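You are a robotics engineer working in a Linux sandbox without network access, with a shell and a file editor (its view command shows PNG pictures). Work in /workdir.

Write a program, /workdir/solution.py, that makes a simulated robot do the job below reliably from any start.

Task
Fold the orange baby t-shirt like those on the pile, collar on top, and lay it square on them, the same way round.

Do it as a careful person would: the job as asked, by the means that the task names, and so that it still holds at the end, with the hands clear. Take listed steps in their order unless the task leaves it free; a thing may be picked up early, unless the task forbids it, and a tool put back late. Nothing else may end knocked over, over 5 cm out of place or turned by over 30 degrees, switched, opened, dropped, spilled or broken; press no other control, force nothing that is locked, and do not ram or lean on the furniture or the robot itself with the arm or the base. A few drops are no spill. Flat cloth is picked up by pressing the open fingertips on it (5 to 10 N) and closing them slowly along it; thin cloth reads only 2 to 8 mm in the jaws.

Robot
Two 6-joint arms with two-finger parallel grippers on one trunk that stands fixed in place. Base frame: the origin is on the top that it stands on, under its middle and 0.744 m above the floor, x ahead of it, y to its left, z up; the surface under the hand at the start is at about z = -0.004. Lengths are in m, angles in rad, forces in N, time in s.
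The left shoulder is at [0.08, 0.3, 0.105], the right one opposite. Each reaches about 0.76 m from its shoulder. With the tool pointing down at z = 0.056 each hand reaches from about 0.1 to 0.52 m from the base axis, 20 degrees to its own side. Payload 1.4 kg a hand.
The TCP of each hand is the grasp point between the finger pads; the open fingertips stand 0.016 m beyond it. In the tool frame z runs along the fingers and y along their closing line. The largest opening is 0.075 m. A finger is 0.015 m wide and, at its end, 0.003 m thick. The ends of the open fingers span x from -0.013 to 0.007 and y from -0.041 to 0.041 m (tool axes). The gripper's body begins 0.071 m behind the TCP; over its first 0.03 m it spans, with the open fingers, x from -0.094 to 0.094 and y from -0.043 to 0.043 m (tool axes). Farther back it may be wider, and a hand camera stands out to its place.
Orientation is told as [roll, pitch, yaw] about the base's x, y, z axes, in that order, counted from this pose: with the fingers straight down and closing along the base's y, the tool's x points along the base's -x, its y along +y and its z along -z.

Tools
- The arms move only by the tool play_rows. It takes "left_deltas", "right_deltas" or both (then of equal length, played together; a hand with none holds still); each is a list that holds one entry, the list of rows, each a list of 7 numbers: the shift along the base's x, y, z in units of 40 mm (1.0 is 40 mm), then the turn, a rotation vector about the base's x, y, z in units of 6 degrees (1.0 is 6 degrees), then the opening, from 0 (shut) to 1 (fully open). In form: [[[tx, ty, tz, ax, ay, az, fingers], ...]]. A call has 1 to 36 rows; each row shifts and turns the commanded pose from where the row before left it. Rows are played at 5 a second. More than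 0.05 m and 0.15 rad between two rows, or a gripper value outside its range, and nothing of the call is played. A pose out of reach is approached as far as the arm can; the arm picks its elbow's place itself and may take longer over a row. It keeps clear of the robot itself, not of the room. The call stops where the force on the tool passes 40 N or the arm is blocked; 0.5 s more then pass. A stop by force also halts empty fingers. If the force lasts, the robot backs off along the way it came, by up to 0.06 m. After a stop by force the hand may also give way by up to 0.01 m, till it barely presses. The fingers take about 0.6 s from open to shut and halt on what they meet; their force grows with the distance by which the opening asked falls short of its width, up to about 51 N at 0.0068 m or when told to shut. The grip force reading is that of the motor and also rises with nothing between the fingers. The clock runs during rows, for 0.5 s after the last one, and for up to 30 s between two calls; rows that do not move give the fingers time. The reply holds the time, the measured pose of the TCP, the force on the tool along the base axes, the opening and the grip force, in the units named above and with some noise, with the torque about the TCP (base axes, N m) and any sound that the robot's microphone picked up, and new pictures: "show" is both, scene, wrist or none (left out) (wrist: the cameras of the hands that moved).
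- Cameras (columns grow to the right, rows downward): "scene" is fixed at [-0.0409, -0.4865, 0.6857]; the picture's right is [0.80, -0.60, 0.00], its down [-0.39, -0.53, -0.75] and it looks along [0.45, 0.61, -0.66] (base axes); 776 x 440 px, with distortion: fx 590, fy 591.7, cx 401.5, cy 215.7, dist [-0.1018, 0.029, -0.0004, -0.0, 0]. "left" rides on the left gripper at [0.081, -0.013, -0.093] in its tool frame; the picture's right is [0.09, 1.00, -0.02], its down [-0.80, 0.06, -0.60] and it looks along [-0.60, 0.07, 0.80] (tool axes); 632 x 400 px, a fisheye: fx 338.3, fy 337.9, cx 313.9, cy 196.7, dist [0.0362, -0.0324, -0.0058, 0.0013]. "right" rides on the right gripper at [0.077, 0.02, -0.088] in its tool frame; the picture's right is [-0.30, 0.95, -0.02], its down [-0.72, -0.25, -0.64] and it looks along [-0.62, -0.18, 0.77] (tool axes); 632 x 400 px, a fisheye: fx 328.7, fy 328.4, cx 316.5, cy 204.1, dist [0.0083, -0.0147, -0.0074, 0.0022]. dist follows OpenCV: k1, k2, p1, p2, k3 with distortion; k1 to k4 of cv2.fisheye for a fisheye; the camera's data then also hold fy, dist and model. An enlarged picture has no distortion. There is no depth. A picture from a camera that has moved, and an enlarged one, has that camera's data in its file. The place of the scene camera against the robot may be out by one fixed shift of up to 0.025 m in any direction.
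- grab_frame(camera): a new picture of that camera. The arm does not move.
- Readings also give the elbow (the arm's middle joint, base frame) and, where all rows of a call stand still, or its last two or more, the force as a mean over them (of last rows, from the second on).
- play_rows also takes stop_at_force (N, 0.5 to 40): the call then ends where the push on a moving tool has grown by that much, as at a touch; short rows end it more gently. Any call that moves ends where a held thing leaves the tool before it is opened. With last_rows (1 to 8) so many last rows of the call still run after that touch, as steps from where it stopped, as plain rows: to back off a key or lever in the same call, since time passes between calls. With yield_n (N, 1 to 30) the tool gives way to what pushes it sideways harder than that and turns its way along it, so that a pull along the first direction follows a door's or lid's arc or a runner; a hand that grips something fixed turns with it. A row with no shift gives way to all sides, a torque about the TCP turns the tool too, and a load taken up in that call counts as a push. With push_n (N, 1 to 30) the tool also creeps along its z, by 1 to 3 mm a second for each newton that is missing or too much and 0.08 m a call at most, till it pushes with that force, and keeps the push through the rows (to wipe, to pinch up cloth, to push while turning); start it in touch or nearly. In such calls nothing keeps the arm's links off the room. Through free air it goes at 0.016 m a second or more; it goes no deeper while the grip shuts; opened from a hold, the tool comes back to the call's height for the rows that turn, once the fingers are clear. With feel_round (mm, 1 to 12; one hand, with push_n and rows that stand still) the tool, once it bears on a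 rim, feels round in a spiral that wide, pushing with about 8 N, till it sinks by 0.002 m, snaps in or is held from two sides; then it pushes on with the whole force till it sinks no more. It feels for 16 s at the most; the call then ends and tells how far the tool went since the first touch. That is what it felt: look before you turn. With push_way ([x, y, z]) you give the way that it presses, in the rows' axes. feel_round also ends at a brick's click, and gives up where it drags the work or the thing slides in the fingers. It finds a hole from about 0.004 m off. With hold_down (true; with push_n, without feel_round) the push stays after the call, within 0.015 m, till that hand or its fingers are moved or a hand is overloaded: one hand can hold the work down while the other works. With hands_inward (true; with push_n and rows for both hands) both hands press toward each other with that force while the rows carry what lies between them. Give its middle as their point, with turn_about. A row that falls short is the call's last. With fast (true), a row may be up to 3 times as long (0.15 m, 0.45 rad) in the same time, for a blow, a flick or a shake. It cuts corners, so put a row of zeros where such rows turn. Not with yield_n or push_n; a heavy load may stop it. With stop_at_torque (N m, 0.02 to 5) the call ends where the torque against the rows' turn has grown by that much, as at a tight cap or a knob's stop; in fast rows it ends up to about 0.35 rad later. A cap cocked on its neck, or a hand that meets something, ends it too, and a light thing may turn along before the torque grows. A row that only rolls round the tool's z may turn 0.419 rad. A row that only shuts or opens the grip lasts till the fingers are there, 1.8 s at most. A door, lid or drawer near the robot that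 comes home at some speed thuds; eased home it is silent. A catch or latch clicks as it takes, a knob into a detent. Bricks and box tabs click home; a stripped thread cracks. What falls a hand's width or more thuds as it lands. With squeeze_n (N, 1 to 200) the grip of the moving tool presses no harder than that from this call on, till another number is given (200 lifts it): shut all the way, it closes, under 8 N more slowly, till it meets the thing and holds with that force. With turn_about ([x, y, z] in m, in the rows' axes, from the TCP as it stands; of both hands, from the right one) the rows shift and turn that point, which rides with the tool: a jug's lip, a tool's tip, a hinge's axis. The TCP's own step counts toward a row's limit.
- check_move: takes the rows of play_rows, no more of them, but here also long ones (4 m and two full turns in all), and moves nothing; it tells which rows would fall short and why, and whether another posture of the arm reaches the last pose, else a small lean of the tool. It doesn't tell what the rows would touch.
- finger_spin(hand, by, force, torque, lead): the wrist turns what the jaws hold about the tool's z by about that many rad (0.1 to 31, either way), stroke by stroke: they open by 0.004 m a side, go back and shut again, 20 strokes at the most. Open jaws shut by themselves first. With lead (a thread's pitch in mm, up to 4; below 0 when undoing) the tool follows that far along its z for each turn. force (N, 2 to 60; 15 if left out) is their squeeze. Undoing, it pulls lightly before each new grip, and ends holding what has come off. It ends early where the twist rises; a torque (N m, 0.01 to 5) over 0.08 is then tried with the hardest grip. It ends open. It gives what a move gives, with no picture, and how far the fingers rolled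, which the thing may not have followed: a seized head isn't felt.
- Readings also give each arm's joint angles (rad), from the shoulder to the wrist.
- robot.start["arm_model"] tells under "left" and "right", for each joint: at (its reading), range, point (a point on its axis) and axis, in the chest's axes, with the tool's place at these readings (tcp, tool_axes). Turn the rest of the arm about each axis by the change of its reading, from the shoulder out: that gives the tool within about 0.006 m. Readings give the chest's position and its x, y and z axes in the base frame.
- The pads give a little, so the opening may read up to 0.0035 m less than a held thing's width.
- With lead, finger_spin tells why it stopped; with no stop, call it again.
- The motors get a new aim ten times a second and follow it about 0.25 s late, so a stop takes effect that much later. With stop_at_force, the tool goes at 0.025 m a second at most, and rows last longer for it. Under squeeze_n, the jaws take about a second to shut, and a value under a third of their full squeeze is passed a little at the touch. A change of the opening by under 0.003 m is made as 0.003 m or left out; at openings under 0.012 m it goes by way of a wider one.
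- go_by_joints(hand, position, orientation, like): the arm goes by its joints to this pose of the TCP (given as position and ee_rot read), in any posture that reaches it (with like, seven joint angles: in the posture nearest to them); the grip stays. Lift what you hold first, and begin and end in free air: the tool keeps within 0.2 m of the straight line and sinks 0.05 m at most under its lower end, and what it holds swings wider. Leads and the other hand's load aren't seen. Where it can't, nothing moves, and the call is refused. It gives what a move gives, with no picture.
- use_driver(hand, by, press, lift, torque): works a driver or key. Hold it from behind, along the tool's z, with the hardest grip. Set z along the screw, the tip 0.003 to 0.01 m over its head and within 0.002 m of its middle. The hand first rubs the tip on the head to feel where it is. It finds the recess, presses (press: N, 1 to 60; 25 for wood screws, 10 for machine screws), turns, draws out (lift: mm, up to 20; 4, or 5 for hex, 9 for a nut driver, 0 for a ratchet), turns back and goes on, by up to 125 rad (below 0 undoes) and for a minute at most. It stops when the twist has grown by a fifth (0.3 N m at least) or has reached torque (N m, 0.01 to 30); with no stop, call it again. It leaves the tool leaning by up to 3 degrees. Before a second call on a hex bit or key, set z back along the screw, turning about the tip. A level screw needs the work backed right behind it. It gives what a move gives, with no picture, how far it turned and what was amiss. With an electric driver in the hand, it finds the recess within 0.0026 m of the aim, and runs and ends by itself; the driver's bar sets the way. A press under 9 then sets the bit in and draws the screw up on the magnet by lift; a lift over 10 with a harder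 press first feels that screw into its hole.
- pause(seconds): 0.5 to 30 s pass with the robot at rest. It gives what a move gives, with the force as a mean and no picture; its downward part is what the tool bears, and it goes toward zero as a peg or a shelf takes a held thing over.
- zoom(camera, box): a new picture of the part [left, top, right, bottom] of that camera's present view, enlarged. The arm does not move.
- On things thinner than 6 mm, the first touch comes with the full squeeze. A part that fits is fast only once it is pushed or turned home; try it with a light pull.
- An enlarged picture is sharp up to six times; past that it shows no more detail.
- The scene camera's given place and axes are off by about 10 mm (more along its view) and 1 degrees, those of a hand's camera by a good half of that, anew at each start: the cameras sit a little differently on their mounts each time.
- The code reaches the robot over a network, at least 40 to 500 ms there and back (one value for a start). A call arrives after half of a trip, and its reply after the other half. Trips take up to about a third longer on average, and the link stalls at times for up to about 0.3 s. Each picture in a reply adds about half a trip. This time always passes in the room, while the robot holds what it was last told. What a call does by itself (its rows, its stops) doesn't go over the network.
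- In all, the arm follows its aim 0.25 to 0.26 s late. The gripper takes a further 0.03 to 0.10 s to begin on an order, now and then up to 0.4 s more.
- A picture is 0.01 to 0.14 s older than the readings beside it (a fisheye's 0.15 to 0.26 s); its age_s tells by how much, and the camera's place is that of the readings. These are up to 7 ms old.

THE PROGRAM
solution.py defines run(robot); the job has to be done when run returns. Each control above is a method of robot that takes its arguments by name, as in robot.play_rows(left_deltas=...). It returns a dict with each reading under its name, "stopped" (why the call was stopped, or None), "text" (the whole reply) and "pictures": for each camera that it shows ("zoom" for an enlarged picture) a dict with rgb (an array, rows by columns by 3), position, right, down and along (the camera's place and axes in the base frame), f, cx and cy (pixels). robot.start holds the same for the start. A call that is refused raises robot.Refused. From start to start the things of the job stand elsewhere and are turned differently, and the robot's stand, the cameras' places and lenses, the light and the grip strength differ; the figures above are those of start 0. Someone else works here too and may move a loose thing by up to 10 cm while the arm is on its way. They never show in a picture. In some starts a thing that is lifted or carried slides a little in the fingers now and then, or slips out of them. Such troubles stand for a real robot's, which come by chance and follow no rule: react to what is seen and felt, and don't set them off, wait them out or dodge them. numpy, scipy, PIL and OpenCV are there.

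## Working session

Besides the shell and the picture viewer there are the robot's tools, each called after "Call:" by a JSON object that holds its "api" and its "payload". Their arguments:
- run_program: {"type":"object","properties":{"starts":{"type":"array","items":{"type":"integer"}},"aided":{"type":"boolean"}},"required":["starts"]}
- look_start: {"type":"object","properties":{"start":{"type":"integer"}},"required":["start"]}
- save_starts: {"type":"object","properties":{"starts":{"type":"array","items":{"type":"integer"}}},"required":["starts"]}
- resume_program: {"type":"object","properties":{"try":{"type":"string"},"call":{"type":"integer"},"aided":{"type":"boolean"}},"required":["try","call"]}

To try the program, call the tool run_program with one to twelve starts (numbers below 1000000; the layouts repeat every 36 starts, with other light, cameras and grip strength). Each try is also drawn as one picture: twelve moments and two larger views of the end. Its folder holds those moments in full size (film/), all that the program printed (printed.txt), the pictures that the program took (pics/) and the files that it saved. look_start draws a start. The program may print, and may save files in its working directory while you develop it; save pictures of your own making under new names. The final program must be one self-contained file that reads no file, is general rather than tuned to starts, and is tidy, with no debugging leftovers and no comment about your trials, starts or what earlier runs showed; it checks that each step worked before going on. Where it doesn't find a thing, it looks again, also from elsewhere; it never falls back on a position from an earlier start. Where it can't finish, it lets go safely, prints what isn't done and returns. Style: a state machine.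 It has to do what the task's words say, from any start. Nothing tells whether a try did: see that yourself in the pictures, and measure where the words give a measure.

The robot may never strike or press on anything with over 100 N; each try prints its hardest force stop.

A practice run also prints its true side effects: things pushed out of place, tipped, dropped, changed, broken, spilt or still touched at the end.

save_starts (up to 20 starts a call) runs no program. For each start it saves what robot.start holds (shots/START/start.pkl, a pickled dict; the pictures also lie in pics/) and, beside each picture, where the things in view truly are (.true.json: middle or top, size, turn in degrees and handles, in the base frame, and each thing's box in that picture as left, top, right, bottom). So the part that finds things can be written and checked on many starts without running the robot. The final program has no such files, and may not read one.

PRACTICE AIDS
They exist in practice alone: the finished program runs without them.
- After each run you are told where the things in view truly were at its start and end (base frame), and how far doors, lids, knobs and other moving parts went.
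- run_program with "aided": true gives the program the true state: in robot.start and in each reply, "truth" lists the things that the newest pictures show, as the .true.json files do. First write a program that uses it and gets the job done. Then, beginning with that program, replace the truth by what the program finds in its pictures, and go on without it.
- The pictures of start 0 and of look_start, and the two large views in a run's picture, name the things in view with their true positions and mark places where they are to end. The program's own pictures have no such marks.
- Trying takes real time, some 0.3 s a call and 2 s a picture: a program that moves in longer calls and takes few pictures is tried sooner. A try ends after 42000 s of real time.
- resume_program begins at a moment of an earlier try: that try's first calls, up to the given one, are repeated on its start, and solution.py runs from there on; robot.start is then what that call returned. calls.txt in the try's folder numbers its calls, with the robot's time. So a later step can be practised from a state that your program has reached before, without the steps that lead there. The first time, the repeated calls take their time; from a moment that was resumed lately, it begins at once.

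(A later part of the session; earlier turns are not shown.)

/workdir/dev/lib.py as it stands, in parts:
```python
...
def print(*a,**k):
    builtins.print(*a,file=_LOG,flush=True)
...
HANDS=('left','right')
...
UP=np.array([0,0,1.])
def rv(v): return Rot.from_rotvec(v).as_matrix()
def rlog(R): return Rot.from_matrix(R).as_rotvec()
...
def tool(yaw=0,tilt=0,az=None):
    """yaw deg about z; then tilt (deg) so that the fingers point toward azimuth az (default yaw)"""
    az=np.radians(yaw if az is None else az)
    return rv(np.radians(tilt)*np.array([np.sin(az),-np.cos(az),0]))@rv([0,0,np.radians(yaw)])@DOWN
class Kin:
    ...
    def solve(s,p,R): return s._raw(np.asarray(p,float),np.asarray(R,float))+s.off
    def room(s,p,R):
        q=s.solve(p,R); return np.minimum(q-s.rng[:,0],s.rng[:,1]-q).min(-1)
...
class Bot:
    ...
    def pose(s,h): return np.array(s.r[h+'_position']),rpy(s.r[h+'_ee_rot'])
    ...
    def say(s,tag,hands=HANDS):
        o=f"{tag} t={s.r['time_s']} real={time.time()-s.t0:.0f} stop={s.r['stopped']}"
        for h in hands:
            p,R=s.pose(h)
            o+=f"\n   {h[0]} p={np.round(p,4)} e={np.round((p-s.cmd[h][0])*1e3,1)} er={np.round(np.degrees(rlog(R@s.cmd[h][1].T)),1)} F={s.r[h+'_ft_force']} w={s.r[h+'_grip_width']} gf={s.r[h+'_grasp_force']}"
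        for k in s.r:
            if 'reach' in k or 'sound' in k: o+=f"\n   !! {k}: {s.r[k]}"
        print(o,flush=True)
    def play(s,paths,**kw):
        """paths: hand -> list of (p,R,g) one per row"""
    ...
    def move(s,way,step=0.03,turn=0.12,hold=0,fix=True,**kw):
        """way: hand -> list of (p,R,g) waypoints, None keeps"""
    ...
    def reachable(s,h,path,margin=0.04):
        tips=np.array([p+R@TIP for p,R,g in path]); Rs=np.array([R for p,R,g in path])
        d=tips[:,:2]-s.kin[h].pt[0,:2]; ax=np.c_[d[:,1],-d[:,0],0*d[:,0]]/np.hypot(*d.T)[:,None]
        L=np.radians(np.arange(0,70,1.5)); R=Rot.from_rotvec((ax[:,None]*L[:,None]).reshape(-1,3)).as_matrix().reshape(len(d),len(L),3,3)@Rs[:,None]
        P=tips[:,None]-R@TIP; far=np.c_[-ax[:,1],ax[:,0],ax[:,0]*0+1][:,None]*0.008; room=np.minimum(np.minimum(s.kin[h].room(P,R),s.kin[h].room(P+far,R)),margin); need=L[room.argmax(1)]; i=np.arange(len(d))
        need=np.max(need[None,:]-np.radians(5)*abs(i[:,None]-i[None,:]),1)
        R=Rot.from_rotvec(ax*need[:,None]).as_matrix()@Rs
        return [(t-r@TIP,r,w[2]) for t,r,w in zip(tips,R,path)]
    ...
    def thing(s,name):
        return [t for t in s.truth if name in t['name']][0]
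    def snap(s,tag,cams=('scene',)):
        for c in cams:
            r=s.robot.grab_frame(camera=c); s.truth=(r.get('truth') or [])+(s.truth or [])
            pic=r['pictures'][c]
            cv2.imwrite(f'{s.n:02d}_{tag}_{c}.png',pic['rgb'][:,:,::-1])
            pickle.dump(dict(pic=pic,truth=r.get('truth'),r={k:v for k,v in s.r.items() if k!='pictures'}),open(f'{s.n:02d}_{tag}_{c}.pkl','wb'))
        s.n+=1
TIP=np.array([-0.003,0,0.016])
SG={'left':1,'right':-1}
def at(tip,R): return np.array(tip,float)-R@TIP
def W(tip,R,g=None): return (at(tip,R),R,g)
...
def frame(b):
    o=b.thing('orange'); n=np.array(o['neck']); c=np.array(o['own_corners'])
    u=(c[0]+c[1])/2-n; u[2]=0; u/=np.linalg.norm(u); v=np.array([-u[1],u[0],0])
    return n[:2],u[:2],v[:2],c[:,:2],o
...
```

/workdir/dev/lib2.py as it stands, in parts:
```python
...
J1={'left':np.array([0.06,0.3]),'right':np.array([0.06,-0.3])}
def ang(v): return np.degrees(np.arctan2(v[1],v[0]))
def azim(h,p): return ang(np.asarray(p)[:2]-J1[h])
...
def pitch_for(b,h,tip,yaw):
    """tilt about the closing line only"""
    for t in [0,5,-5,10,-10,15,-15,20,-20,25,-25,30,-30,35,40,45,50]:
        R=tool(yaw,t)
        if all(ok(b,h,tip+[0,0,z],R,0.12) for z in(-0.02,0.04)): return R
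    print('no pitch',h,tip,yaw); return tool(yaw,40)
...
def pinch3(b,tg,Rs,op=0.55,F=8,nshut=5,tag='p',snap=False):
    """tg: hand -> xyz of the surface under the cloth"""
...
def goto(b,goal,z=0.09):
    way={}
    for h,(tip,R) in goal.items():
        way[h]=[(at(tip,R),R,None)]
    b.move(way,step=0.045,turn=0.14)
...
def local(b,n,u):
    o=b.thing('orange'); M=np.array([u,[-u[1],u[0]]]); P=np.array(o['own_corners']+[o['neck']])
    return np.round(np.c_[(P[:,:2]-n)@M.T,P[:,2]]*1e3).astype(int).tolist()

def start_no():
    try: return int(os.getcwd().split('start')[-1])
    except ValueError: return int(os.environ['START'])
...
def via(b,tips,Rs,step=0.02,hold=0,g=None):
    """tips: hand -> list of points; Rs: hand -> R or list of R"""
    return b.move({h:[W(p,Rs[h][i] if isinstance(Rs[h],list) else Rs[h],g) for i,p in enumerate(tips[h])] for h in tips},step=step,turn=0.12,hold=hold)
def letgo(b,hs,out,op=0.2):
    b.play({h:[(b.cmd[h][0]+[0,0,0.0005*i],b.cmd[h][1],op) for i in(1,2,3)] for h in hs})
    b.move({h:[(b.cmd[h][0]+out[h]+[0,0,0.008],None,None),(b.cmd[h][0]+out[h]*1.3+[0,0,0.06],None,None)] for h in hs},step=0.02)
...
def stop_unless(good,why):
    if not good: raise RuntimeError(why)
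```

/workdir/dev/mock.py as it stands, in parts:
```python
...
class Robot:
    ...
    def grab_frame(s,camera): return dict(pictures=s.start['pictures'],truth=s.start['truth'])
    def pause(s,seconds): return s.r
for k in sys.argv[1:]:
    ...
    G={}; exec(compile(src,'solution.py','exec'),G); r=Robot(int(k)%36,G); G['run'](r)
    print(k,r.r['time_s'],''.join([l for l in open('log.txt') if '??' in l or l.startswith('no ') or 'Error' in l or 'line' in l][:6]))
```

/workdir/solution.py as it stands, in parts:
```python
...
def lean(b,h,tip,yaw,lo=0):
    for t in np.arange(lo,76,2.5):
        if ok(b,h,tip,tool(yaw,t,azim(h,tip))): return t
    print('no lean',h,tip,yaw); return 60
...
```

```bash
cd /workdir; cat > dev/lib3.py <<'E'
def unit(deg): return np.array([np.cos(np.radians(deg)),np.sin(np.radians(deg))])
class Frame:
    def __init__(s,o,yaw,z): s.o=np.array(o[:2],float); s.yaw=yaw; s.z=z; s.u=unit(yaw); s.v=unit(yaw+90)
    def __call__(s,a,t,z=0): return np.r_[s.o+a*s.u+t*s.v,s.z+z]
def stretch(b,h,tip,R,floor,margin=0.10):
    """R, swung toward the outstretched posture as far as it takes to reach tip; None if out of reach"""
    far=tool(azim(h,tip),np.interp(tip[2]-floor,[0.0,0.07,0.16,0.3],[40,73,92,110]))@rv([0,0,np.radians(30)*-SG[h]])
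    w=rlog(far@R.T); Rs=Rot.from_rotvec(np.linspace(0,1,41)[:,None]*w).as_matrix()@R
    good=b.kin[h].room(tip-Rs@TIP,Rs)>margin
    return Rs[good.argmax()] if good.any() else None
def turned(b,h,tip,yaw,tilt,az):
    """tool(yaw,tilt,az) with the yaw given up as far as the wrist needs"""
    for d in sorted(range(-90,91,5),key=abs):
        R=tool(yaw+d,tilt,az)
        if abs(b.kin[h].solve(at(tip,R),R)[5])<np.radians(110): return R
def check(b,way):
    args={}
    for h,path in way.items():
        p0,R0=b.cmd[h]; rows=[]
        for w in path:
            p,R,g=b.reachable(h,[w])[0]; rows.append([float(x) for x in np.r_[(p-p0)/0.04,rlog(R@R0.T)/np.radians(6),0.55]]); p0,R0=p,R
        args[h+'_deltas']=[rows]
    t=b.robot.check_move(**args)['text']
    if 'fall short' in t: print('   chk',t[:170])
    return 'fall short' not in t
def zfold(b,F,w0=0.08,w1=0.08):
    S={'left':0.024,'right':0.328}; Wd={'left':w0,'right':w1}
    b.move({'left':[W([0.27,0.2,0.12],tool(0,0),0.55)],'right':[W([0.42,-0.2,0.12],tool(0,10),0.55)]},step=0.045,turn=0.14)
    first=-1 if F(0.024,-0.08)[1]>0.0 else 1
    for ln,sg in [(l,s) for l in(0,12,24) for s in(first,-first)]:
        tg={h:F(S[h],sg*Wd[h]) for h in S}; Rs={h:pitch_for(b,h,tg[h],F.yaw) for h in S}; Rs['left']=rv(np.radians(ln)*np.r_[unit(F.yaw+180),0])@Rs['left']
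        if check(b,{h:[W(tg[h]+UP*z,Rs[h]) for z in(0.06,-0.02)]+[W(F(S[h],sg*0.03,0.15),Rs[h])] for h in S}): break
    else: raise RuntimeError('no first pinch')
    print('side',sg,'lean',ln)
    goto(b,{h:(tg[h]+[0,0,0.06],Rs[h]) for h in S})
    pinch3(b,tg,Rs,tag='side'); S['right']+=0.004; S['left']-=0.004
    Y=Frame([0.16,0.075],-22,F.z); R2={h:tool(Y.yaw) for h in S}
    stop_unless(via(b,{h:[F(S[h],sg*0.03,0.15),(F(S[h],0,0.27)+Y(S[h],0,0.27))/2,Y(S[h],sg*0.04,0.315)] for h in S},{h:[Rs[h],Rs[h],R2[h]] for h in S},hold=2,step=0.025),'lift')
    pts=lambda w:[(0.04,0.205+w),(-w-0.005,2*w-0.005),(-w+0.04,2*w-0.035),(w-0.04,0.04),(w-0.005,0.012)]
    stop_unless(via(b,{h:[Y(S[h],sg*t,z) for t,z in pts(Wd[h])] for h in S},R2),'zlay'); b.say('down')
    letgo(b,HANDS,{h:np.r_[sg*Y.v*0.015,0] for h in HANDS})
    return Y
def pile_frame(b):
    p=b.thing('blue'); return Frame(np.array(p['centre'][:2])-0.089*unit(p['yaw']-90),p['yaw']-90,p['centre'][2]+0.01)
def hold_pose(b,h,tip,yaw,floor,tilt=30):
    R=turned(b,h,tip,yaw+90,tilt,yaw-90*SG[h]); return stretch(b,h,tip,R,floor) if h=='right' else R
def end_view(b,P,tag):
    h='left'; c=P(0.089,0); az=azim(h,c); d=np.linalg.norm(c[:2]-J1[h])
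    b.move({h:[W(c+np.r_[-0.03*unit(az),0.12],tool(az),1)]},step=0.045,turn=0.14,hold=1); b.snap(tag,('left','scene'))
    Q=pile_frame(b); print(tag,local(b,Q.o,Q.u),'blue moved',np.round((Q(.089,0)-P(.089,0))*1e3),Q.yaw-P.yaw)
E
cat > dev/e10.py <<'E'
def main(robot):
    b=Bot(robot); k=start_no()//36
    w0,w1,T,back=[(.08,.08,.062,0),(.075,.075,.05,0),(.08,.08,.062,.07),(.078,.066,.055,0)][k%4]; print(w0,w1,T,back)
    n,u,v,c,o=frame(b); F=Frame(n,ang(u),o['centre'][2]-0.002); P=pile_frame(b)
    Y=zfold(b,F,w0,w1)
    b.move({'left':[W(Y(0.1,0.02,0.13),tool(Y.yaw),0.55)],'right':[W(Y(0.2,-0.2,0.12),tool(Y.yaw+90,20),0.55)]},step=0.045,turn=0.14)
    b.snap('strip',('scene','right')); X=Frame(b.thing('orange')['neck'],Y.yaw,F.z); print(local(b,X.o,X.u))
    way=lambda G,pts,T: {h:[W(G(s,T*SG[h],z),hold_pose(b,h,G(s,T*SG[h],z),G.yaw,F.z)) for s,z in pts] for h in HANDS}
    b.move(way(X,[(0.172,0.09)],T+0.03),step=0.045,turn=0.14)
    tg={h:X(0.172,T*SG[h]) for h in HANDS}; Rs={h:w[0][1] for h,w in way(X,[(0.172,0)],T).items()}
    stop_unless(check(b,way(X,[(0.172,0.03),(0.172,-0.02)],T)),'mid pinch')
    pinch3(b,tg,Rs,tag='half'); stop_unless(all(0.001<b.r[h+'_grip_width']<0.012 for h in HANDS),'half'); T+=0.004
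    lay=[(-0.02,0.20),(0.01,0.168),(0.06,0.13),(0.13,0.06),(0.168,0.022)]
    if back: lay=[(-back,0.20),(-back,0.13),(0.02,0.06),(0.10,0.04),(0.168,0.022)]
    d=unit(np.clip(P.yaw+42,45,90))
    for off in np.arange(0,0.25,0.005):
        Q=Frame(P.o-off*d,P.yaw,P.z)
        if all(hold_pose(b,'right',Q(s+0.004,-T+0.004,z),Q.yaw,F.z) is not None for s,z in lay): break
    print('offset',off)
    up=way(X,[(0.13,0.09),(0.09,0.18),(0.09,0.265)],T)
    for f in(0.25,0.5,0.75,1):
        M=Frame(X(0.09,0)[:2]*(1-f)+Q(lay[0][0],0)[:2]*f,X.yaw*(1-f)+Q.yaw*f,Q.z)
        for h,w in way(M,[(0,0.215)],T).items(): up[h]+=w
    stop_unless(b.move(up,step=0.025,hold=2),'carry'); b.say('over'); b.snap('over')
    err={h:np.clip(b.cmd[h][0]-b.pose(h)[0],-0.02,0.02)*[0,0,0.5] for h in HANDS}
    stop_unless(b.move({h:[(p+err[h],R,g) for p,R,g in w] for h,w in way(Q,lay,T).items()},step=0.02),'lay'); b.say('laid'); b.snap('laid')
    hs=['right'] if off>0.008 else HANDS
    b.play({h:[(b.cmd[h][0]+[0,0,0.0005*i],b.cmd[h][1],0.3) for i in(1,2,3)] for h in hs})
    b.move({h:[(b.cmd[h][0]-0.02*b.cmd[h][1][:,2]+[0,0,0.02],None,None),(b.cmd[h][0]-0.05*b.cmd[h][1][:,2]+[0,0,0.04],None,None)] for h in hs},step=0.02)
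    b.move({'right':[W([0.35,0.0,0.16],tool(50,50),1)]},step=0.045,turn=0.14)
    if off>0.008:
        b.snap('one'); b.move({'left':way(P,[(0.168,0.022)],T)['left']},step=0.012); b.say('dragged'); b.snap('dragged')
        letgo(b,['left'],{'left':np.r_[P.u*0.01,0]},op=0.3)
    end_view(b,P,'end')
E
python3 - <<'E'
s=open('/workdir/dev/mock.py').read()
s=s.replace("    def pause(s","    def check_move(s,**k): return dict(text='every row is in reach')\n    def pause(s").replace("or 'line' in l","or 'line' in l or 'offset' in l")
open('/workdir/dev/mock.py','w').write(s)
E
cat dev/lib.py dev/lib2.py dev/lib3.py dev/e10.py > solution.py; python3 dev/mock.py 6 42 78 28 29 2 19 11 22 24 0 18
```

```text
6 54.6 offset 0.0

42 54.6 offset 0.0

78 55.4 offset 0.0

28 51.7 offset 0.08
   ?? unreachable left 23 [0.235 0.255 0.277] 0.183 [-0.94 -0.56  2.3   1.72  0.19  0.47]
   ?? unreachable left 0 [0.244 0.328 0.275] 0.075 [-1.27 -0.52  2.28  1.61  0.16  0.39]
?? Traceback (most recent call last):
  File "solution.py", line 239, in run
  File "solution.py", line 335, in main

29 50.7 offset 0.15
   ?? unreachable left 22 [0.245 0.349 0.274] 0.005 [-1.29 -0.47  2.15  1.54  0.24  0.24]
?? Traceback (most recent call last):
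  File "solution.py", line 239, in run
  File "solution.py", line 335, in main
  File "solution.py", line 311, in <lambda>

2 50.7 offset 0.17500000000000002
   ?? unreachable left 16 [0.234 0.228 0.272] 0.054 [-0.65 -0.48  2.14  1.59  0.31  0.35]
?? Traceback (most recent call last):
  File "solution.py", line 239, in run
  File "solution.py", line 335, in main
  File "solution.py", line 311, in <lambda>

19 52.6 offset 0.06
   ?? unreachable left 15 [0.236 0.223 0.272] 0.002 [-0.59 -0.47  2.11  1.54  0.28  0.2 ]
?? Traceback (most recent call last):
  File "solution.py", line 239, in run
  File "solution.py", line 335, in main
  File "solution.py", line 311, in <lambda>

11 34.4 offset 0.145
?? Traceback (most recent call last):
  File "solution.py", line 239, in run
  File "solution.py", line 326, in main
  File "solution.py", line 311, in <lambda>
  File "solution.py", line 137, in W

22 56.3 offset 0.0
   ?? unreachable left 20 [0.175 0.174 0.278] 0.331 [-0.39 -0.5   2.16  1.87  0.39  0.38]
   ?? unreachable left 0 [0.137 0.404 0.277] 0.173 [-1.85 -0.68  1.73  1.71  0.79 -0.49]

24 33.6 offset 0.015
?? Traceback (most recent call last):
  File "solution.py", line 239, in run
  File "solution.py", line 326, in main
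  File "solution.py", line 311, in <lambda>
  File "solution.py", line 137, in W

0 54.4 offset 0.0
   ?? unreachable left 22 [0.22  0.221 0.28 ] 0.213 [-0.66 -0.51  2.08  1.75  0.45  0.6 ]
   ?? unreachable left 0 [0.191 0.378 0.28 ] 0.373 [-1.57 -0.38  1.81  1.91  0.65 -0.03]

18 60.4 offset 0.04
   ?? unreachable left 14 [0.194 0.192 0.275] 0.322 [-0.48 -0.43  2.12  1.86  0.35  0.09]
```

```bash
cd /workdir; cat > dev/core.py <<'E'
import cv2
import numpy as np
from scipy.optimize import least_squares
from scipy.spatial.transform import Rotation

HANDS = ("left", "right")
SIDE = {"left": 1, "right": -1}
JOINTS = [0, 1, 3, 4, 5, 6]                      # the readings that belong to real joints
UP = np.array([0.0, 0.0, 1.0])
DOWN = np.diag([-1.0, 1.0, -1.0])                # tool axes with the fingers straight down
TIP = np.array([-0.003, 0.0, 0.016])             # fingertips, in the tool frame
BULGES = np.array([[0.097, 0.0, -0.08], [0.097, 0.0, -0.11], [-0.094, 0.0, -0.07],
                   [-0.04, 0.095, -0.075], [-0.04, -0.095, -0.075]])  # camera, finger roots, rails
STIFFNESS = np.array([80.0, 80.0, 70.0, 10.0, 10.0, 10.0])            # N m / rad


def turn(vector):
    return cv2.Rodrigues(np.asarray(vector, float))[0]


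def turn_vector(matrix):
    return Rotation.from_matrix(matrix).as_rotvec()


def unit(degrees):
    return np.array([np.cos(np.radians(degrees)), np.sin(np.radians(degrees)), 0.0])


def heading(vector):
    return np.degrees(np.arctan2(vector[1], vector[0]))


def tool(yaw, tilt=0.0, toward=None):
    """Tool axes: turned by yaw, then tilted so that the fingers point toward a heading (degrees)."""
    axis = unit((yaw if toward is None else toward) - 90)
    return turn(np.radians(tilt) * axis) @ turn(np.radians(yaw) * UP) @ DOWN


class Frame:
    """A level frame on a garment: s runs from the collar down the front, t across it."""

    def __init__(self, origin, yaw):
        self.origin, self.yaw = np.array(origin, float), yaw
        self.u, self.v = unit(yaw), unit(yaw + 90)

    def __call__(self, s, t, z=0.0):
        return self.origin + s * self.u + t * self.v + z * UP

    def local(self, points):
        return (np.asarray(points) - self.origin) @ np.array([self.u, self.v, UP]).T


class Arm:
    """Kinematics of one arm. Poses are those of the fingertips."""

    def __init__(self, model, chest):
        self.zero = np.array(model["at"])[JOINTS]
        self.points = np.array(model["point"])[JOINTS] + chest
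        self.axes = np.array(model["axis"])[JOINTS]
        self.axes /= np.linalg.norm(self.axes, axis=1)[:, None]
        self.rest = Rotation.from_matrix(np.array(model["tool_axes"]).T).as_matrix()
        self.tip = np.array(model["tcp"]) + chest + self.rest @ TIP
        self.base = self.points[0] * [1, 1, 0]
        p, a = self.points, self.axes
        along = np.linalg.solve(np.array([a[4], -a[5], np.cross(a[4], a[5])]).T, p[5] - p[4])[0]
        wrist = p[4] + along * a[4]
        self.wrist = self.rest.T @ (wrist - self.tip)
        self.links = [np.hypot(*(p[1] - p[0])[:2])] + [
            np.linalg.norm(np.cross(d, a[1])) for d in (p[2] - p[1], p[3] - p[2], wrist - p[3])]
        self.signs = np.sign([a[0, 2], 1, 1, 1, a[4, 0], a[5, 2]])
        self.offsets = np.zeros(6)
        self.offsets = self.zero - self.exact(self.tip, self.rest)
        self.low, self.high = np.array(model["range"])[JOINTS].T + [[0.09], [-0.09]]
        self.low[2] = self.offsets[2] + 0.25

    def chain(self, q):
        """Fingertips, tool axes, and each joint's point and axis."""
        rot, shift, points, axes = np.eye(3), np.zeros(3), [], []
        for point, axis, angle in zip(self.points, self.axes, q - self.zero):
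            points.append(rot @ point + shift)
            axes.append(rot @ axis)
            step = turn(axis * angle)
            shift = shift + rot @ (point - step @ point)
            rot = rot @ step
        return rot @ self.tip + shift, rot @ self.rest, np.array(points), np.array(axes)

    def pose(self, q):
        return self.chain(q)[:2]

    def exact(self, tip, rot):
        """Joint angles for a pose, whatever their ranges."""
        l0, l1, l2, l3 = self.links
        w = tip + rot @ self.wrist - self.base - self.points[1] * UP
        swing = np.arctan2(w[1], w[0])
        m = turn(-swing * UP) @ rot
        pitch = np.arctan2(-m[0, 2], -m[2, 2])
        x, z = np.hypot(w[0], w[1]) - l0 + l3 * np.sin(pitch), w[2] + l3 * np.cos(pitch)
        r = np.hypot(x, z)
        upper = np.arctan2(x, z) - np.arccos(np.clip((r * r + l1 * l1 - l2 * l2) / (2 * r * l1), -1, 1))
        elbow = np.arccos(np.clip((r * r - l1 * l1 - l2 * l2) / (2 * l1 * l2), -1, 1))
        angles = [swing, upper, elbow, pitch - upper - elbow,
                  np.arcsin(np.clip(m[1, 2], -1, 1)), np.arctan2(-m[1, 0], m[1, 1])]
        return np.array(angles) * self.signs + self.offsets

    def solve(self, tip, rot, near, floor):
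        """Joint angles that put the tips there, with the tool as near to rot as ranges and table allow."""
        q = self.exact(tip, rot)
        floor = min(floor, tip[2]) + 0.010
        if np.all((q > self.low) & (q < self.high)) and (tip + (BULGES - TIP) @ rot.T)[:, 2].min() > floor:
            return q

        def errors(q):
            p, r = self.pose(q)
            sunk = np.minimum((p + (BULGES - TIP) @ r.T)[:, 2] - floor, 0)
            return np.r_[100 * (p - tip), turn_vector(r @ rot.T), 100 * sunk, 0.1 * (q - near)]

        def slopes(q):
            p, r, points, axes = self.chain(q)
            bulges = p + (BULGES - TIP) @ r.T
            sunk = np.cross(axes, bulges[:, None] - points)[..., 2] * (bulges[:, 2:] < floor)
            return np.vstack([100 * np.cross(axes, p - points).T, axes.T, 100 * sunk, 0.1 * np.eye(6)])

        first = np.clip(near, self.low + 0.01, self.high - 0.01)
        return least_squares(errors, first, slopes, (self.low, self.high), ftol=1e-5, max_nfev=80).x

    def pressing(self, q, force):
        """Joint aims that make the soft joints press down with this force while they stand at q."""
        tip, _, points, axes = self.chain(q)
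        aim = q - force * np.cross(axes, tip - points)[:, 2] / STIFFNESS
        return np.clip(aim, self.low - 0.05, self.high + 0.05)


class Trouble(Exception):
    """A step did not work."""


class Rig:
    """Moves the hands. A way maps each hand to its list of (fingertips, tool axes)."""

    def __init__(self, robot):
        self.robot, self.reading = robot, robot.start
        chest = np.array(robot.start["chest position"])
        self.arms = {h: Arm(robot.start["arm_model"][h], chest) for h in HANDS}
        self.aim = {h: self.pose(h) for h in HANDS}
        self.opening = {h: 1.0 for h in HANDS}
        self.table = -0.004

    def pose(self, hand):
        rot = Rotation.from_euler("xyz", self.reading[hand + "_ee_rot"]).as_matrix() @ DOWN
        return np.array(self.reading[hand + "_position"]) + rot @ TIP, rot

    def tip(self, hand):
        return self.pose(hand)[0]

    def width(self, hand):
        return self.reading[hand + "_grip_width"]

    def postures(self, hand, poses):
        """Joint angles for the present aim and for each of the poses in turn."""
        arm = self.arms[hand]
        qs = [arm.exact(*self.aim[hand])]
        for tip, rot in poses:
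            qs.append(arm.solve(np.asarray(tip, float), rot, qs[-1], self.table))
        return qs

    def shortfall(self, hand, poses):
        qs = self.postures(hand, poses)[1:]
        return max(np.linalg.norm(self.arms[hand].pose(q)[0] - tip) for q, (tip, _) in zip(qs, poses))

    def plan(self, way, step):
        """Joint angles, row by row, that take the fingertips along straight lines."""
        knots = {h: self.postures(h, way[h]) for h in way}
        path = {h: [] for h in way}
        for i in range(len(next(iter(way.values())))):
            ends = {h: [self.arms[h].pose(q) for q in knots[h][i:i + 2]] for h in way}
            count = max(self.rows_between(*ends[h], step, 0.13) for h in way)
            for h in way:
                for f in np.arange(1, count + 1) / count:
                    q = (1 - f) * knots[h][i] + f * knots[h][i + 1]
                    tip = (1 - f) * ends[h][0][0] + f * ends[h][1][0]
                    path[h].append(self.arms[h].solve(tip, self.arms[h].pose(q)[1], q, self.table))
        return path

    @staticmethod
    def rows_between(a, b, step, angle):
        far = max(np.linalg.norm(b[0] - a[0]) / step, np.linalg.norm(turn_vector(b[1] @ a[1].T)) / angle)
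        return max(1, int(np.ceil(far)))

    @staticmethod
    def row(a, b, opening):
        shift = (b[0] - b[1] @ TIP) - (a[0] - a[1] @ TIP)
        return np.r_[shift / 0.04, turn_vector(b[1] @ a[1].T) / np.radians(6), opening].tolist()

    def free(self, way):
        """Whether the robot can go this way without meeting itself."""
        rows = {}
        for h, qs in self.plan(way, 0.04).items():
            picks = np.unique(np.linspace(0, len(qs) - 1, 36).round().astype(int))
            poses = [self.aim[h]] + [self.arms[h].pose(qs[i]) for i in picks]
            rows[h + "_deltas"] = [[self.row(a, b, self.opening[h]) for a, b in zip(poses, poses[1:])]]
        text = self.robot.check_move(**rows)["text"]
        if "fall short" in text: log('   chk', text[:170])  #DEV
        return "fall short" not in text

    def play(self, path, openings=None, **options):
        """Plays joint angles as rows; openings maps a hand to one opening a row."""
        rows, aims = {h: [] for h in path}, {h: [self.aim[h]] for h in path}
        last = {h: self.arms[h].exact(*self.aim[h]) for h in path}
        for i in range(len(next(iter(path.values())))):
            count = max(self.rows_between(aims[h][-1], self.arms[h].pose(path[h][i]), 0.046, 0.14) for h in path)
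            for h in path:
                if openings:
                    self.opening[h] = float(openings[h][i])
                for f in np.arange(1, count + 1) / count:
                    aims[h].append(self.arms[h].pose((1 - f) * last[h] + f * path[h][i]))
                    rows[h].append(self.row(*aims[h][-2:], self.opening[h]))
                last[h] = path[h][i]
        for first in range(0, len(next(iter(rows.values()))), 36):
            part = {h + "_deltas": [rows[h][first:first + 36]] for h in path}
            self.reading = self.robot.play_rows(**part, **options)
            self.aim.update({h: aims[h][:first + 37][-1] for h in path})
            logcall(self, path)  #DEV
            if self.reading["stopped"] or any("out of reach" in key for key in self.reading):
                raise Trouble("a move was cut short")

    def move(self, way, step=0.04, settle=0, opening=None):
        path = {h: qs + qs[-1:] * settle for h, qs in self.plan(way, step).items()}
        self.play(path, None if opening is None else {h: [opening] * len(path[h]) for h in path})

    def shift(self, shifts, **options):
        """Moves each hand through offsets from its present aim."""
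        self.move({h: [(self.aim[h][0] + d, self.aim[h][1]) for d in shifts[h]] for h in shifts}, **options)

    def pinch(self, poses, opening=0.55, force=8.0):
        """Presses the open fingertips on the cloth, shuts them slowly and eases off again."""
        def posture(h, tip):
            return self.postures(h, [(tip, poses[h][1])])[1]

        self.move({h: [(p + 0.05 * UP, r), (p + 0.02 * UP, r)] for h, (p, r) in poses.items()},
                  settle=1, opening=opening)
        spots = {h: p + 0.7 * (p - self.tip(h)) * [1, 1, 0] for h, (p, _) in poses.items()}
        touch = {h: posture(h, spots[h]) for h in poses}
        self.play({h: [posture(h, spots[h] + 0.01 * UP)]
                   + [self.arms[h].pressing(touch[h], f * force) for f in (0, 0.25, 0.5, 0.7, 0.7)] for h in poses})
        for h in poses:
            spots[h][2] = self.tip(h)[2]
            touch[h] = posture(h, spots[h])
        closing = np.r_[opening, np.linspace(opening, 0, 6), 0]
        self.play({h: [self.arms[h].pressing(touch[h], force) + [0.001 * (i % 2), 0, 0, 0, 0, 0] for i in range(len(closing))]
                   for h in poses}, {h: closing for h in poses})
        log('shut', *[f"{h} w={self.width(h)} off={np.round((self.tip(h) - poses[h][0]) * 1e3)}" for h in poses])  #DEV
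        self.play({h: [self.arms[h].pressing(touch[h], force / 2), posture(h, spots[h] + 0.008 * UP)] for h in poses})

    def let_go(self, away, opening=0.2):
        """Opens a little and draws the fingers off the cloth along away, then up."""
        self.shift({h: [0.0005 * i * UP for i in (1, 2, 3)] for h in away}, opening=opening)
        self.shift({h: [d + 0.008 * UP, 1.3 * d + 0.06 * UP] for h, d in away.items()}, step=0.02)
E
cat > dev/dbg.py <<'E'
import os,time,pickle,numpy as np,cv2
_LOG=open('log.txt','a'); np.set_printoptions(suppress=True,linewidth=170)
def log(*a): print(*a,file=_LOG,flush=True)
class D: n=0; truth=[]; calls=0
def start_no():
    try: return int(os.getcwd().split('start')[-1].split('_')[0])
    except ValueError: return int(os.environ['START'])
def logcall(b,path):
    r=b.reading; D.calls+=1
    if r['stopped'] or any('reach' in k for k in r): log('   !! call',r['stopped'],[(k[:5],r[k]) for k in r if 'reach' in k])
    log('   .',D.calls,r['time_s'],*[(h[0],np.round((b.tip(h)-b.aim[h][0])*1e3).astype(int).tolist(),round(r[h+'_ft_force'][2]),round(b.width(h)*1e3,1)) for h in path],*[r[k] for k in r if 'sound' in k])
def snap(b,tag,cams=('scene',)):
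    for c in cams:
        r=b.robot.grab_frame(camera=c); D.truth=(r.get('truth') or [])+D.truth; pic=r['pictures'][c]
        cv2.imwrite(f'{D.n:02d}_{tag}_{c}.png',pic['rgb'][:,:,::-1])
        pickle.dump(dict(pic=pic,truth=r.get('truth'),r={k:v for k,v in b.reading.items() if k!='pictures'}),open(f'{D.n:02d}_{tag}_{c}.pkl','wb'))
    D.n+=1
def thing(name): return [t for t in D.truth if name in t['name']][0]
def true_shirt():
    o=thing('orange'); n=np.array(o['neck']); c=np.array(o['own_corners']); return Frame([n[0],n[1],o['centre'][2]-0.002],heading((c[0]+c[1])/2-n))
def true_pile():
    p=thing('blue'); return Frame(np.array(p['centre'])-0.089*unit(p['yaw']-90)+0.01*UP,p['yaw']-90)
def true_local(F):
    o=thing('orange'); return np.round(F.local(o['own_corners']+[o['neck']])*1e3).astype(int).tolist()
def dev_run(main,robot):
    D.truth=robot.start.get('truth') or []
    try: main(robot)
    except Exception:
        import traceback; log('?? '+traceback.format_exc())
E
cat > dev/e10.py <<'E'
def run(robot): dev_run(main,robot)
def azim(b,h,p): return heading(p-b.arms[h].base)
def zfold(b,F,w0=0.08,w1=0.08):
    S={'left':0.024,'right':0.328}; Wd={'left':w0,'right':w1}
    b.move({'left':[([0.27,0.2,0.12],tool(0))],'right':[([0.42,-0.2,0.12],tool(0,10))]},opening=0.55)
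    first=-1 if F(0.024,-0.08)[1]>0.0 else 1
    Y=Frame([0.16,0.075,b.table],-22)
    for ln,sg in [(l,s) for l in(0,12,24) for s in(first,-first)]:
        tg={h:F(S[h],sg*Wd[h]) for h in S}; Rs={'left':tool(F.yaw,ln,F.yaw-90),'right':tool(F.yaw,np.interp(np.linalg.norm(tg['right']-b.arms['right'].base),[.42,.5,.58,.64],[0,15,30,38]))}
        lift={h:[(F(S[h],sg*0.03,0.15),Rs[h]),((F(S[h],0,0.27)+Y(S[h],0,0.27))/2,tool((F.yaw+Y.yaw)/2)),(Y(S[h]-0.004*SIDE[h],sg*0.04,0.315),tool(Y.yaw))] for h in S}
        if b.free({h:[(tg[h]+UP*z,Rs[h]) for z in(0.06,-0.02)]+lift[h] for h in S}): break
    else: raise Trouble('no first pinch')
    log('side',sg,'lean',ln)
    b.pinch({h:(tg[h],Rs[h]) for h in S}); S['right']+=0.004; S['left']-=0.004
    b.move(lift,step=0.025,settle=2)
    pts=lambda w:[(0.04,0.205+w),(-w-0.005,2*w-0.005),(-w+0.04,2*w-0.035),(w-0.04,0.04),(w-0.005,0.012)]
    b.move({h:[(Y(S[h],sg*t,z),tool(Y.yaw)) for t,z in pts(Wd[h])] for h in S},step=0.02)
    b.let_go({h:sg*Y.v*0.015 for h in HANDS})
    return Y
def end_view(b,P,tag):
    h='left'; c=P(0.089,0); az=azim(b,h,c)
    b.move({h:[(c-0.03*unit(az)+0.12*UP,tool(az))]},settle=1,opening=1); snap(b,tag,('left','scene'))
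    Q=true_pile(); log(tag,true_local(Q),'blue moved',np.round((Q(.089,0)-P(.089,0))*1e3),Q.yaw-P.yaw)
def way(G,pts,T): return {h:[(G(s,T*SIDE[h],z),tool(G.yaw+90,np.interp(G(0,0,z)[2],[.08,.25],[30,60]),G.yaw-90*SIDE[h])) for s,z in pts] for h in HANDS}
def main(robot):
    b=Rig(robot); k=start_no()//36
    w0,w1,T,back=[(.08,.08,.062,0),(.075,.075,.05,0),(.08,.08,.062,.07),(.078,.066,.055,0)][k%4]; log(w0,w1,T,back)
    F=true_shirt(); P=true_pile(); b.table=F.origin[2]
    Y=zfold(b,F,w0,w1)
    b.move({'left':[(Y(0.1,0.1,0.13),tool(Y.yaw+40))],'right':[(Y(0.2,-0.13,0.12),tool(Y.yaw+90,10))]},opening=0.55)
    snap(b,'strip',('scene','right')); X=Frame(thing('orange')['neck'][:2]+[b.table],Y.yaw); log('strip',true_local(X))
    if 'MOCK' in os.environ: X=Y
    b.move(way(X,[(0.172,0.09)],T+0.03))
    if not b.free(way(X,[(0.172,0.03),(0.172,-0.02)],T)): raise Trouble('mid pinch')
    b.pinch({h:w[0] for h,w in way(X,[(0.172,0)],T).items()}); T+=0.004
    lay=[(-0.02,0.20),(0.01,0.168),(0.06,0.13),(0.13,0.06),(0.168,0.022)]
    if back: lay=[(-back,0.20),(-back,0.13),(0.02,0.06),(0.10,0.04),(0.168,0.022)]
    d=unit(np.clip(P.yaw+42,45,90)); off=0
    while 1:
        Q=Frame(P.origin-off*d,P.yaw); sh=b.shortfall('right',way(Q,lay,T)['right'])
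        if sh<0.003: break
        off+=sh
    log('offset',off)
    up=way(X,[(0.13,0.09),(0.09,0.18),(0.09,0.265)],T)
    for f in(0.25,0.5,0.75,1):
        M=Frame(X(0.09,0,Q.origin[2]-b.table)*(1-f)+Q(lay[0][0],0)*f,X.yaw*(1-f)+Q.yaw*f)
        for h,w in way(M,[(0,0.215)],T).items(): up[h]+=w
    for h in HANDS:
        w=up[h]+way(Q,lay,T)[h]; log('dev',h,[int(np.degrees(np.linalg.norm(turn_vector(b.arms[h].pose(q)[1]@r.T)))) for q,(p,r) in zip(b.postures(h,w)[1:],w)],round(b.shortfall(h,w),4))
    if not b.free({h:up[h]+way(Q,lay,T)[h] for h in HANDS}): raise Trouble('carry')
    b.move(up,step=0.025,settle=2); snap(b,'over')
    err={h:np.clip(b.aim[h][0]-b.tip(h),-0.02,0.02)*[0,0,0.5] for h in HANDS}
    b.move({h:[(p+err[h],R) for p,R in w] for h,w in way(Q,lay,T).items()},step=0.02); snap(b,'laid')
    hs=['right'] if off>0.008 else HANDS
    b.let_go({h:-0.02*b.aim[h][1][:,2] for h in hs},0.3)
    b.move({'right':[([0.35,0.0,0.16],tool(50,50))]},opening=1)
    if off>0.008:
        snap(b,'one'); b.move({'left':way(P,[(0.168,0.022)],T)['left']},step=0.012); snap(b,'dragged')
        b.let_go({'left':P.u*0.01},0.3)
    end_view(b,P,'end')
E
cat > dev/mock.py <<'E'
"""kinematic stand-in for the robot: checks a program for errors and reach"""
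import sys,pickle,json,glob,os,time,numpy as np,warnings; warnings.simplefilter('ignore')
from scipy.spatial.transform import Rotation as Rot
src=open('/workdir/solution.py').read(); os.environ['MOCK']='1'; KEYS=os.environ.get('KEYS','offset').split(',')
os.makedirs('/tmp/mock',exist_ok=True); os.chdir('/tmp/mock')
class Robot:
    class Refused(Exception): pass
    def __init__(s,k,G):
        s.start=pickle.load(open(f'/workdir/shots/{k}/start.pkl','rb')); T={}
        for f in glob.glob(f'/workdir/shots/{k}/pics/*.true.json'):
            for t in json.load(open(f))['things']: T[t['name']]=t
        s.start['truth']=list(T.values()); s.r=dict(s.start); s.G=G; s.r['stopped']=None; s.rows=0
        s.kin={h:G['Arm'](s.r['arm_model'][h],np.array(s.r['chest position'])) for h in('left','right')}
        s.c={h:[np.array(s.r[h+'_position']),Rot.from_euler('xyz',s.r[h+'_ee_rot']).as_matrix()@G['DOWN']] for h in s.kin}
    def play_rows(s,**k):
        s.r=dict(s.r); TIP=s.G['TIP']
        for h in s.kin:
            if h+'_deltas' not in k: continue
            rows=k[h+'_deltas'][0]; assert 1<=len(rows)<=36; a=s.kin[h]
            for r in rows:
                r=np.array(r); assert np.linalg.norm(r[:3])*.04<=.05 and np.linalg.norm(r[3:6])*np.radians(6)<=.15 and 0<=r[6]<=1,r
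                s.c[h]=p,R=[s.c[h][0]+r[:3]*.04,Rot.from_rotvec(r[3:6]*np.radians(6)).as_matrix()@s.c[h][1]]
                q=a.exact(p+R@TIP,R); assert np.all((q>a.low-.09)&(q<a.high+.09)),(h,p,q)
            p=p.copy(); p[2]=max(p[2],-0.002-(R@TIP)[2])
            s.r[h+'_position']=p.tolist(); s.r[h+'_ee_rot']=Rot.from_matrix(R@s.G['DOWN'].T).as_euler('xyz').tolist(); s.r[h+'_joint angles']=np.insert(q,2,0).tolist(); s.r[h+'_grip_width']=max(r[6]*.075,.003)
        s.r['time_s']=round(s.r['time_s']+len(rows)*.2+.5,1); return s.r
    def grab_frame(s,camera): return dict(pictures=s.start['pictures'],truth=s.start['truth'])
    def check_move(s,**k): return dict(text='every row is in reach')
    def pause(s,seconds): return s.r
for k in sys.argv[1:]:
    os.environ['START']=k; t0=time.time()
    if os.path.exists('log.txt'): os.remove('log.txt')
    G={}; exec(compile(src,'solution.py','exec'),G); r=Robot(int(k)%36,G); G['run'](r)
    print(k,r.r['time_s'],round(time.time()-t0),' | '.join([l.strip() for l in open('log.txt') if any(w in l for w in KEYS+['Error','line','Trouble'])][:8]))
E
cat dev/dbg.py dev/core.py dev/e10.py > solution.py; KEYS=offset,dev python3 dev/mock.py 6 78 28 29 2 19 11 22 24 0 18
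```

```text
6 49.3 1 offset 0 | dev left [0, 0, 13, 38, 59, 68, 70, 68, 56, 42, 24, 18] 0.0008 | dev right [0, 0, 0, 0, 0, 0, 14, 12, 13, 18, 28, 35] 0.0003
78 50.7 1 offset 0 | dev left [0, 0, 13, 42, 69, 77, 78, 75, 51, 23, 19, 18] 0.0009 | dev right [0, 0, 0, 0, 0, 0, 13, 11, 14, 21, 28, 35] 0.0003
28 54.6 1 offset 0.04456871774983577 | dev left [0, 0, 14, 23, 34, 41, 38, 35, 20, 7, 0, 0] 0.0008 | dev right [0, 0, 0, 0, 0, 4, 21, 20, 24, 34, 53, 71] 0.0025
29 55.6 1 offset 0.11564087176256796 | dev left [0, 0, 13, 26, 42, 49, 45, 42, 28, 14, 2, 0] 0.0008 | dev right [0, 0, 0, 0, 0, 0, 17, 16, 21, 31, 50, 68] 0.0023
2 56.2 1 offset 0.1436660836823896 | dev left [0, 0, 13, 36, 64, 72, 67, 64, 47, 30, 11, 6] 0.001 | dev right [0, 0, 0, 0, 0, 0, 16, 14, 19, 29, 47, 64] 0.0021
19 55.5 1 offset 0.04817323527364463 | dev left [0, 0, 13, 53, 79, 83, 86, 83, 71, 56, 34, 25] 0.0009 | dev right [0, 0, 0, 0, 0, 8, 49, 46, 40, 38, 42, 47] 0.0048
11 56.9 2 offset 0.13656427778305671 | dev left [0, 0, 13, 59, 89, 91, 85, 82, 72, 58, 31, 18] 0.0009 | dev right [0, 0, 0, 0, 0, 12, 57, 54, 40, 31, 26, 24] 0.005
22 31.9 1 offset 0 | dev left [0, 0, 14, 41, 78, 99, 101, 98, 81, 54, 15, 2] 0.001 | dev right [0, 0, 0, 0, 0, 0, 0, 0, 0, 0, 0, 3] 0.0 | File "solution.py", line 27, in dev_run | File "solution.py", line 337, in main | File "solution.py", line 257, in move | File "solution.py", line 249, in play | File "/workdir/dev/mock.py", line 23, in play_rows
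24 52.6 1 offset 0.009402232828243332 | dev left [0, 0, 14, 41, 61, 80, 103, 101, 93, 82, 64, 57] 0.0006 | dev right [0, 0, 0, 0, 0, 13, 60, 57, 41, 30, 23, 20] 0.0043
0 50.3 1 offset 0 | dev left [0, 0, 14, 29, 56, 73, 79, 76, 54, 27, 3, 0] 0.001 | dev right [0, 0, 0, 0, 0, 0, 3, 1, 4, 13, 26, 35] 0.0003
18 55.3 2 offset 0.031215671062650666 | dev left [0, 0, 14, 65, 97, 95, 84, 81, 73, 60, 31, 17] 0.001 | dev right [0, 0, 0, 0, 0, 11, 55, 52, 39, 30, 25, 25] 0.0037
```

```bash
cd /workdir; python3 - <<'E'
s=open('dev/core.py').read()
s=s.replace("""        self.aim = {h: self.pose(h) for h in HANDS}
""","""        self.aim = {h: self.pose(h) for h in HANDS}
        self.posture = {h: np.array(robot.start[h + "_joint angles"])[JOINTS] for h in HANDS}
""")
s=s.replace("qs = [arm.exact(*self.aim[hand])]","qs = [self.posture[hand]]")
a=s.index("        rows, aims = {h: [] for h in path}"); e=s.index("            logcall(self, path)")
s=s[:a]+'''        rows = {h: [] for h in path}
        trail = {h: [(self.posture[h], self.aim[h])] for h in path}
        for i in range(len(next(iter(path.values())))):
            count = max(self.rows_between(trail[h][-1][1], self.arms[h].pose(path[h][i]), 0.046, 0.14) for h in path)
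            for h in path:
                if openings:
                    self.opening[h] = float(openings[h][i])
                for q in np.linspace(trail[h][-1][0], path[h][i], count + 1)[1:]:
                    trail[h].append((q, self.arms[h].pose(q)))
                    rows[h].append(self.row(trail[h][-2][1], trail[h][-1][1], self.opening[h]))
        for first in range(0, len(next(iter(rows.values()))), 36):
            part = {h + "_deltas": [rows[h][first:first + 36]] for h in path}
            self.reading = self.robot.play_rows(**part, **options)
            for h in path:
                self.posture[h], self.aim[h] = trail[h][:first + 37][-1]
'''+s[e:]
open('dev/core.py','w').write(s)
E
cat > dev/x.py <<'E'
def run(robot): dev_run(main,robot)
def azim(b,h,p): return heading(p-b.arms[h].base)
def zfold(b,F,Y,w0=0.08,w1=0.08):
    near,far=HANDS if Y.yaw<0 else HANDS[::-1]; m=SIDE[near]
    S={near:0.024,far:0.328}; Wd={near:w0,far:w1}; S2={near:0.02,far:0.332}
    b.move({near:[([0.27,0.2*m,0.12],tool(0))],far:[([0.42,-0.2*m,0.12],tool(0,10))]},opening=0.55)
    first=-m if F(0.024,-0.08*m)[1]*m>0.0 else m
    for ln,sg in [(l,s) for l in(0,12,24) for s in(first,-first)]:
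        tg={h:F(S[h],sg*Wd[h]) for h in S}; Rs={near:tool(F.yaw,ln,F.yaw-90*m),far:tool(F.yaw,np.interp(np.linalg.norm(tg[far]-b.arms[far].base),[.42,.5,.58,.64],[0,15,30,38]))}
        lift={h:[(F(S[h],sg*0.03,0.15),Rs[h]),((F(S[h],0,0.27)+Y(S[h],0,0.27))/2,tool((F.yaw+Y.yaw)/2)),(Y(S2[h],sg*0.04,0.315),tool(Y.yaw))] for h in S}
        if b.free({h:[(tg[h]+UP*z,Rs[h]) for z in(0.06,-0.02)]+lift[h] for h in S}): break
    else: raise Trouble('no first pinch')
    log('side',sg,'lean',ln)
    b.pinch({h:(tg[h],Rs[h]) for h in S})
    b.move(lift,step=0.025,settle=2)
    pts=lambda w:[(0.04,0.205+w),(-w-0.005,2*w-0.005),(-w+0.04,2*w-0.035),(w-0.04,0.04),(w-0.005,0.012)]
    b.move({h:[(Y(S2[h],sg*t,z),tool(Y.yaw)) for t,z in pts(Wd[h])] for h in S},step=0.02)
    b.let_go({h:sg*Y.v*0.015 for h in HANDS})
    return Y
def end_view(b,P,tag):
    h='left'; c=P(0.089,0); az=azim(b,h,c)
    b.move({h:[(c-0.03*unit(az)+0.12*UP,tool(az))]},settle=1,opening=1); snap(b,tag,('left','scene'))
    Q=true_pile(); log(tag,true_local(Q),'blue moved',np.round((Q(.089,0)-P(.089,0))*1e3),Q.yaw-P.yaw)
def yaw_near(b,h,p,yaw):
    az=azim(b,h,p); return az+(yaw-az+90)%180-90
def neck_frame(b,Y,s=0):
    return Frame(Y(s,0),Y.yaw) if 'MOCK' in os.environ else Frame(thing('orange')['neck'][:2]+[b.table],Y.yaw)
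def half(b,Y,pts,T=0.062,sm=0.172):
    way=lambda G,pts,T: {h:[(G(s,T*SIDE[h],z),tool(G.yaw-90*SIDE[h],32)) for s,z in pts] for h in HANDS}
    b.move({h:[(Y(0.17,0.13*SIDE[h],0.13),tool(Y.yaw-90*SIDE[h],10))] for h in HANDS},opening=0.55)
    snap(b,'strip',('right',)); X=neck_frame(b,Y); log('strip',true_local(X))
    b.move(way(X,[(sm,0.09)],T+0.03))
    b.pinch({h:w[0] for h,w in way(X,[(sm,0)],T).items()})
    b.move(way(X,pts,T+0.004),step=0.02)
    b.let_go({h:X.u*0.015 for h in HANDS})
    b.move({h:[(X(pts[-1][0]-0.09,0.11*SIDE[h],0.14),tool(Y.yaw-90*SIDE[h],12))] for h in HANDS},opening=1)
    snap(b,'packet',('right',)); X=neck_frame(b,Y,pts[-1][0]-0.17); log('packet',true_local(X))
    return X
E
cat > dev/e11.py <<'E'
def main(robot):
    b=Rig(robot); k=start_no()//36; F=true_shirt(); P=true_pile(); b.table=F.origin[2]
    mode,hh=[('corner',.12),('side',.09),('carry',.14),('carry',.12),('corner',.09),('corner',.14)][k%6]; log(mode,hh)
    m=1 if P.yaw<10 else -1
    Y=zfold(b,F,Frame([0.16,0.075*m,b.table],-22*m))
    X=half(b,Y,[(0.14,0.07),(0.08,hh),(0.20,hh),(0.29,0.07),(0.35,0.018)])
    if mode=='carry':
        T=0.058; lean=lambda G,h,a,t: turn(np.radians(-a)*G.v)@tool(G.yaw+(0 if h=='left' else 30),t,G.yaw-90*SIDE[h])
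        for t in(15,22,29,36):
            po={h:(X(0.012,T*SIDE[h]),lean(X,h,15,t)) for h in HANDS}
            if b.free({h:[(p+0.09*UP+0.03*SIDE[h]*X.v,r),(p-0.02*UP,r)] for h,(p,r) in po.items()}): break
        log('tilt',t); b.move({h:[(p+0.09*UP+0.03*SIDE[h]*X.v,r)] for h,(p,r) in po.items()}); b.pinch(po,0.65,9); T+=0.004
        for t in(20,30,40,50):
            way=lambda G,pts: {h:[(G(s,T*SIDE[h],z),lean(G,h,25,t)) for s,z in pts] for h in HANDS}
            up=way(X,[(0.05,0.09),(0.10,0.18),(0.10,0.26)])
            for f in(.25,.5,.75,1):
                for h,w in way(Frame(X(0.1,0,0.06)*(1-f)+P(0.17,0)*f,X.yaw*(1-f)+P.yaw*f),[(0,0.20)]).items(): up[h]+=w
            lay=way(P,[(0.17,0.165),(0.10,0.125),(0.04,0.06),(0.012,0.02)])
            if b.free({h:up[h]+lay[h] for h in HANDS}): break
        log('tilt',t); b.move(up,step=0.025,settle=2); snap(b,'over'); b.move(lay,step=0.02); snap(b,'laid')
        b.let_go({h:-0.02*P.u for h in HANDS},0.4)
        b.move({'right':[([0.35,0.0,0.16],tool(50,50))]},opening=1)
    else:
        b.move({'right':[([0.3,-0.28,0.14],tool(0,10))]})
        h='left'; s,t,d=(0.089,0.066,90) if mode=='side' else (0.014,0.066,135) if m>0 else (0.16,0.066,45)
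        def R(G,tilt=15): return tool(G.yaw+d+flip,tilt,G.yaw+d+180)
        flip=0 if d<60 else -180
        b.move({h:[(X(s,t,0.1),R(X))]}); b.pinch({h:(X(s,t),R(X))},0.7,9)
        e=unit(P.yaw+d); L=0.15 if mode=='side' else 0.21; p0=X(s,t,0.02); p3=P(s,t,0.03)-(L+0.02)*e; D_=np.linalg.norm(p3-p0)
        c1=p0+unit(X.yaw+d)*D_*0.3; c2=p3-e*D_*0.4-0.05*UP
        w=[((1-f)**3*p0+3*f*(1-f)**2*c1+3*f*f*(1-f)*c2+f**3*p3,R(Frame(p0,X.yaw*(1-f)+P.yaw*f),30)) for f in np.linspace(0,1,9)]
        b.move({h:w},step=0.02); snap(b,'before')
        b.move({h:[(P(s,t,0.03)-L/2*e,R(P,30))]},step=0.015); snap(b,'over')
        b.move({h:[(P(s,t,0.02),R(P,30))]},step=0.015); snap(b,'laid')
        b.let_go({h:0.02*e},0.4)
    end_view(b,P,'end')
E
cat dev/dbg.py dev/core.py dev/x.py dev/e11.py > solution.py; KEYS=offset python3 dev/mock.py 212 68 104 22 19 20 28 56
```

```text
212 63.3 1 
68 62.5 1 
104 65.4 1 
22 63.1 1 
19 65.9 1 
20 67.9 1 
28 67.1 1 
56 63.5 1 
```

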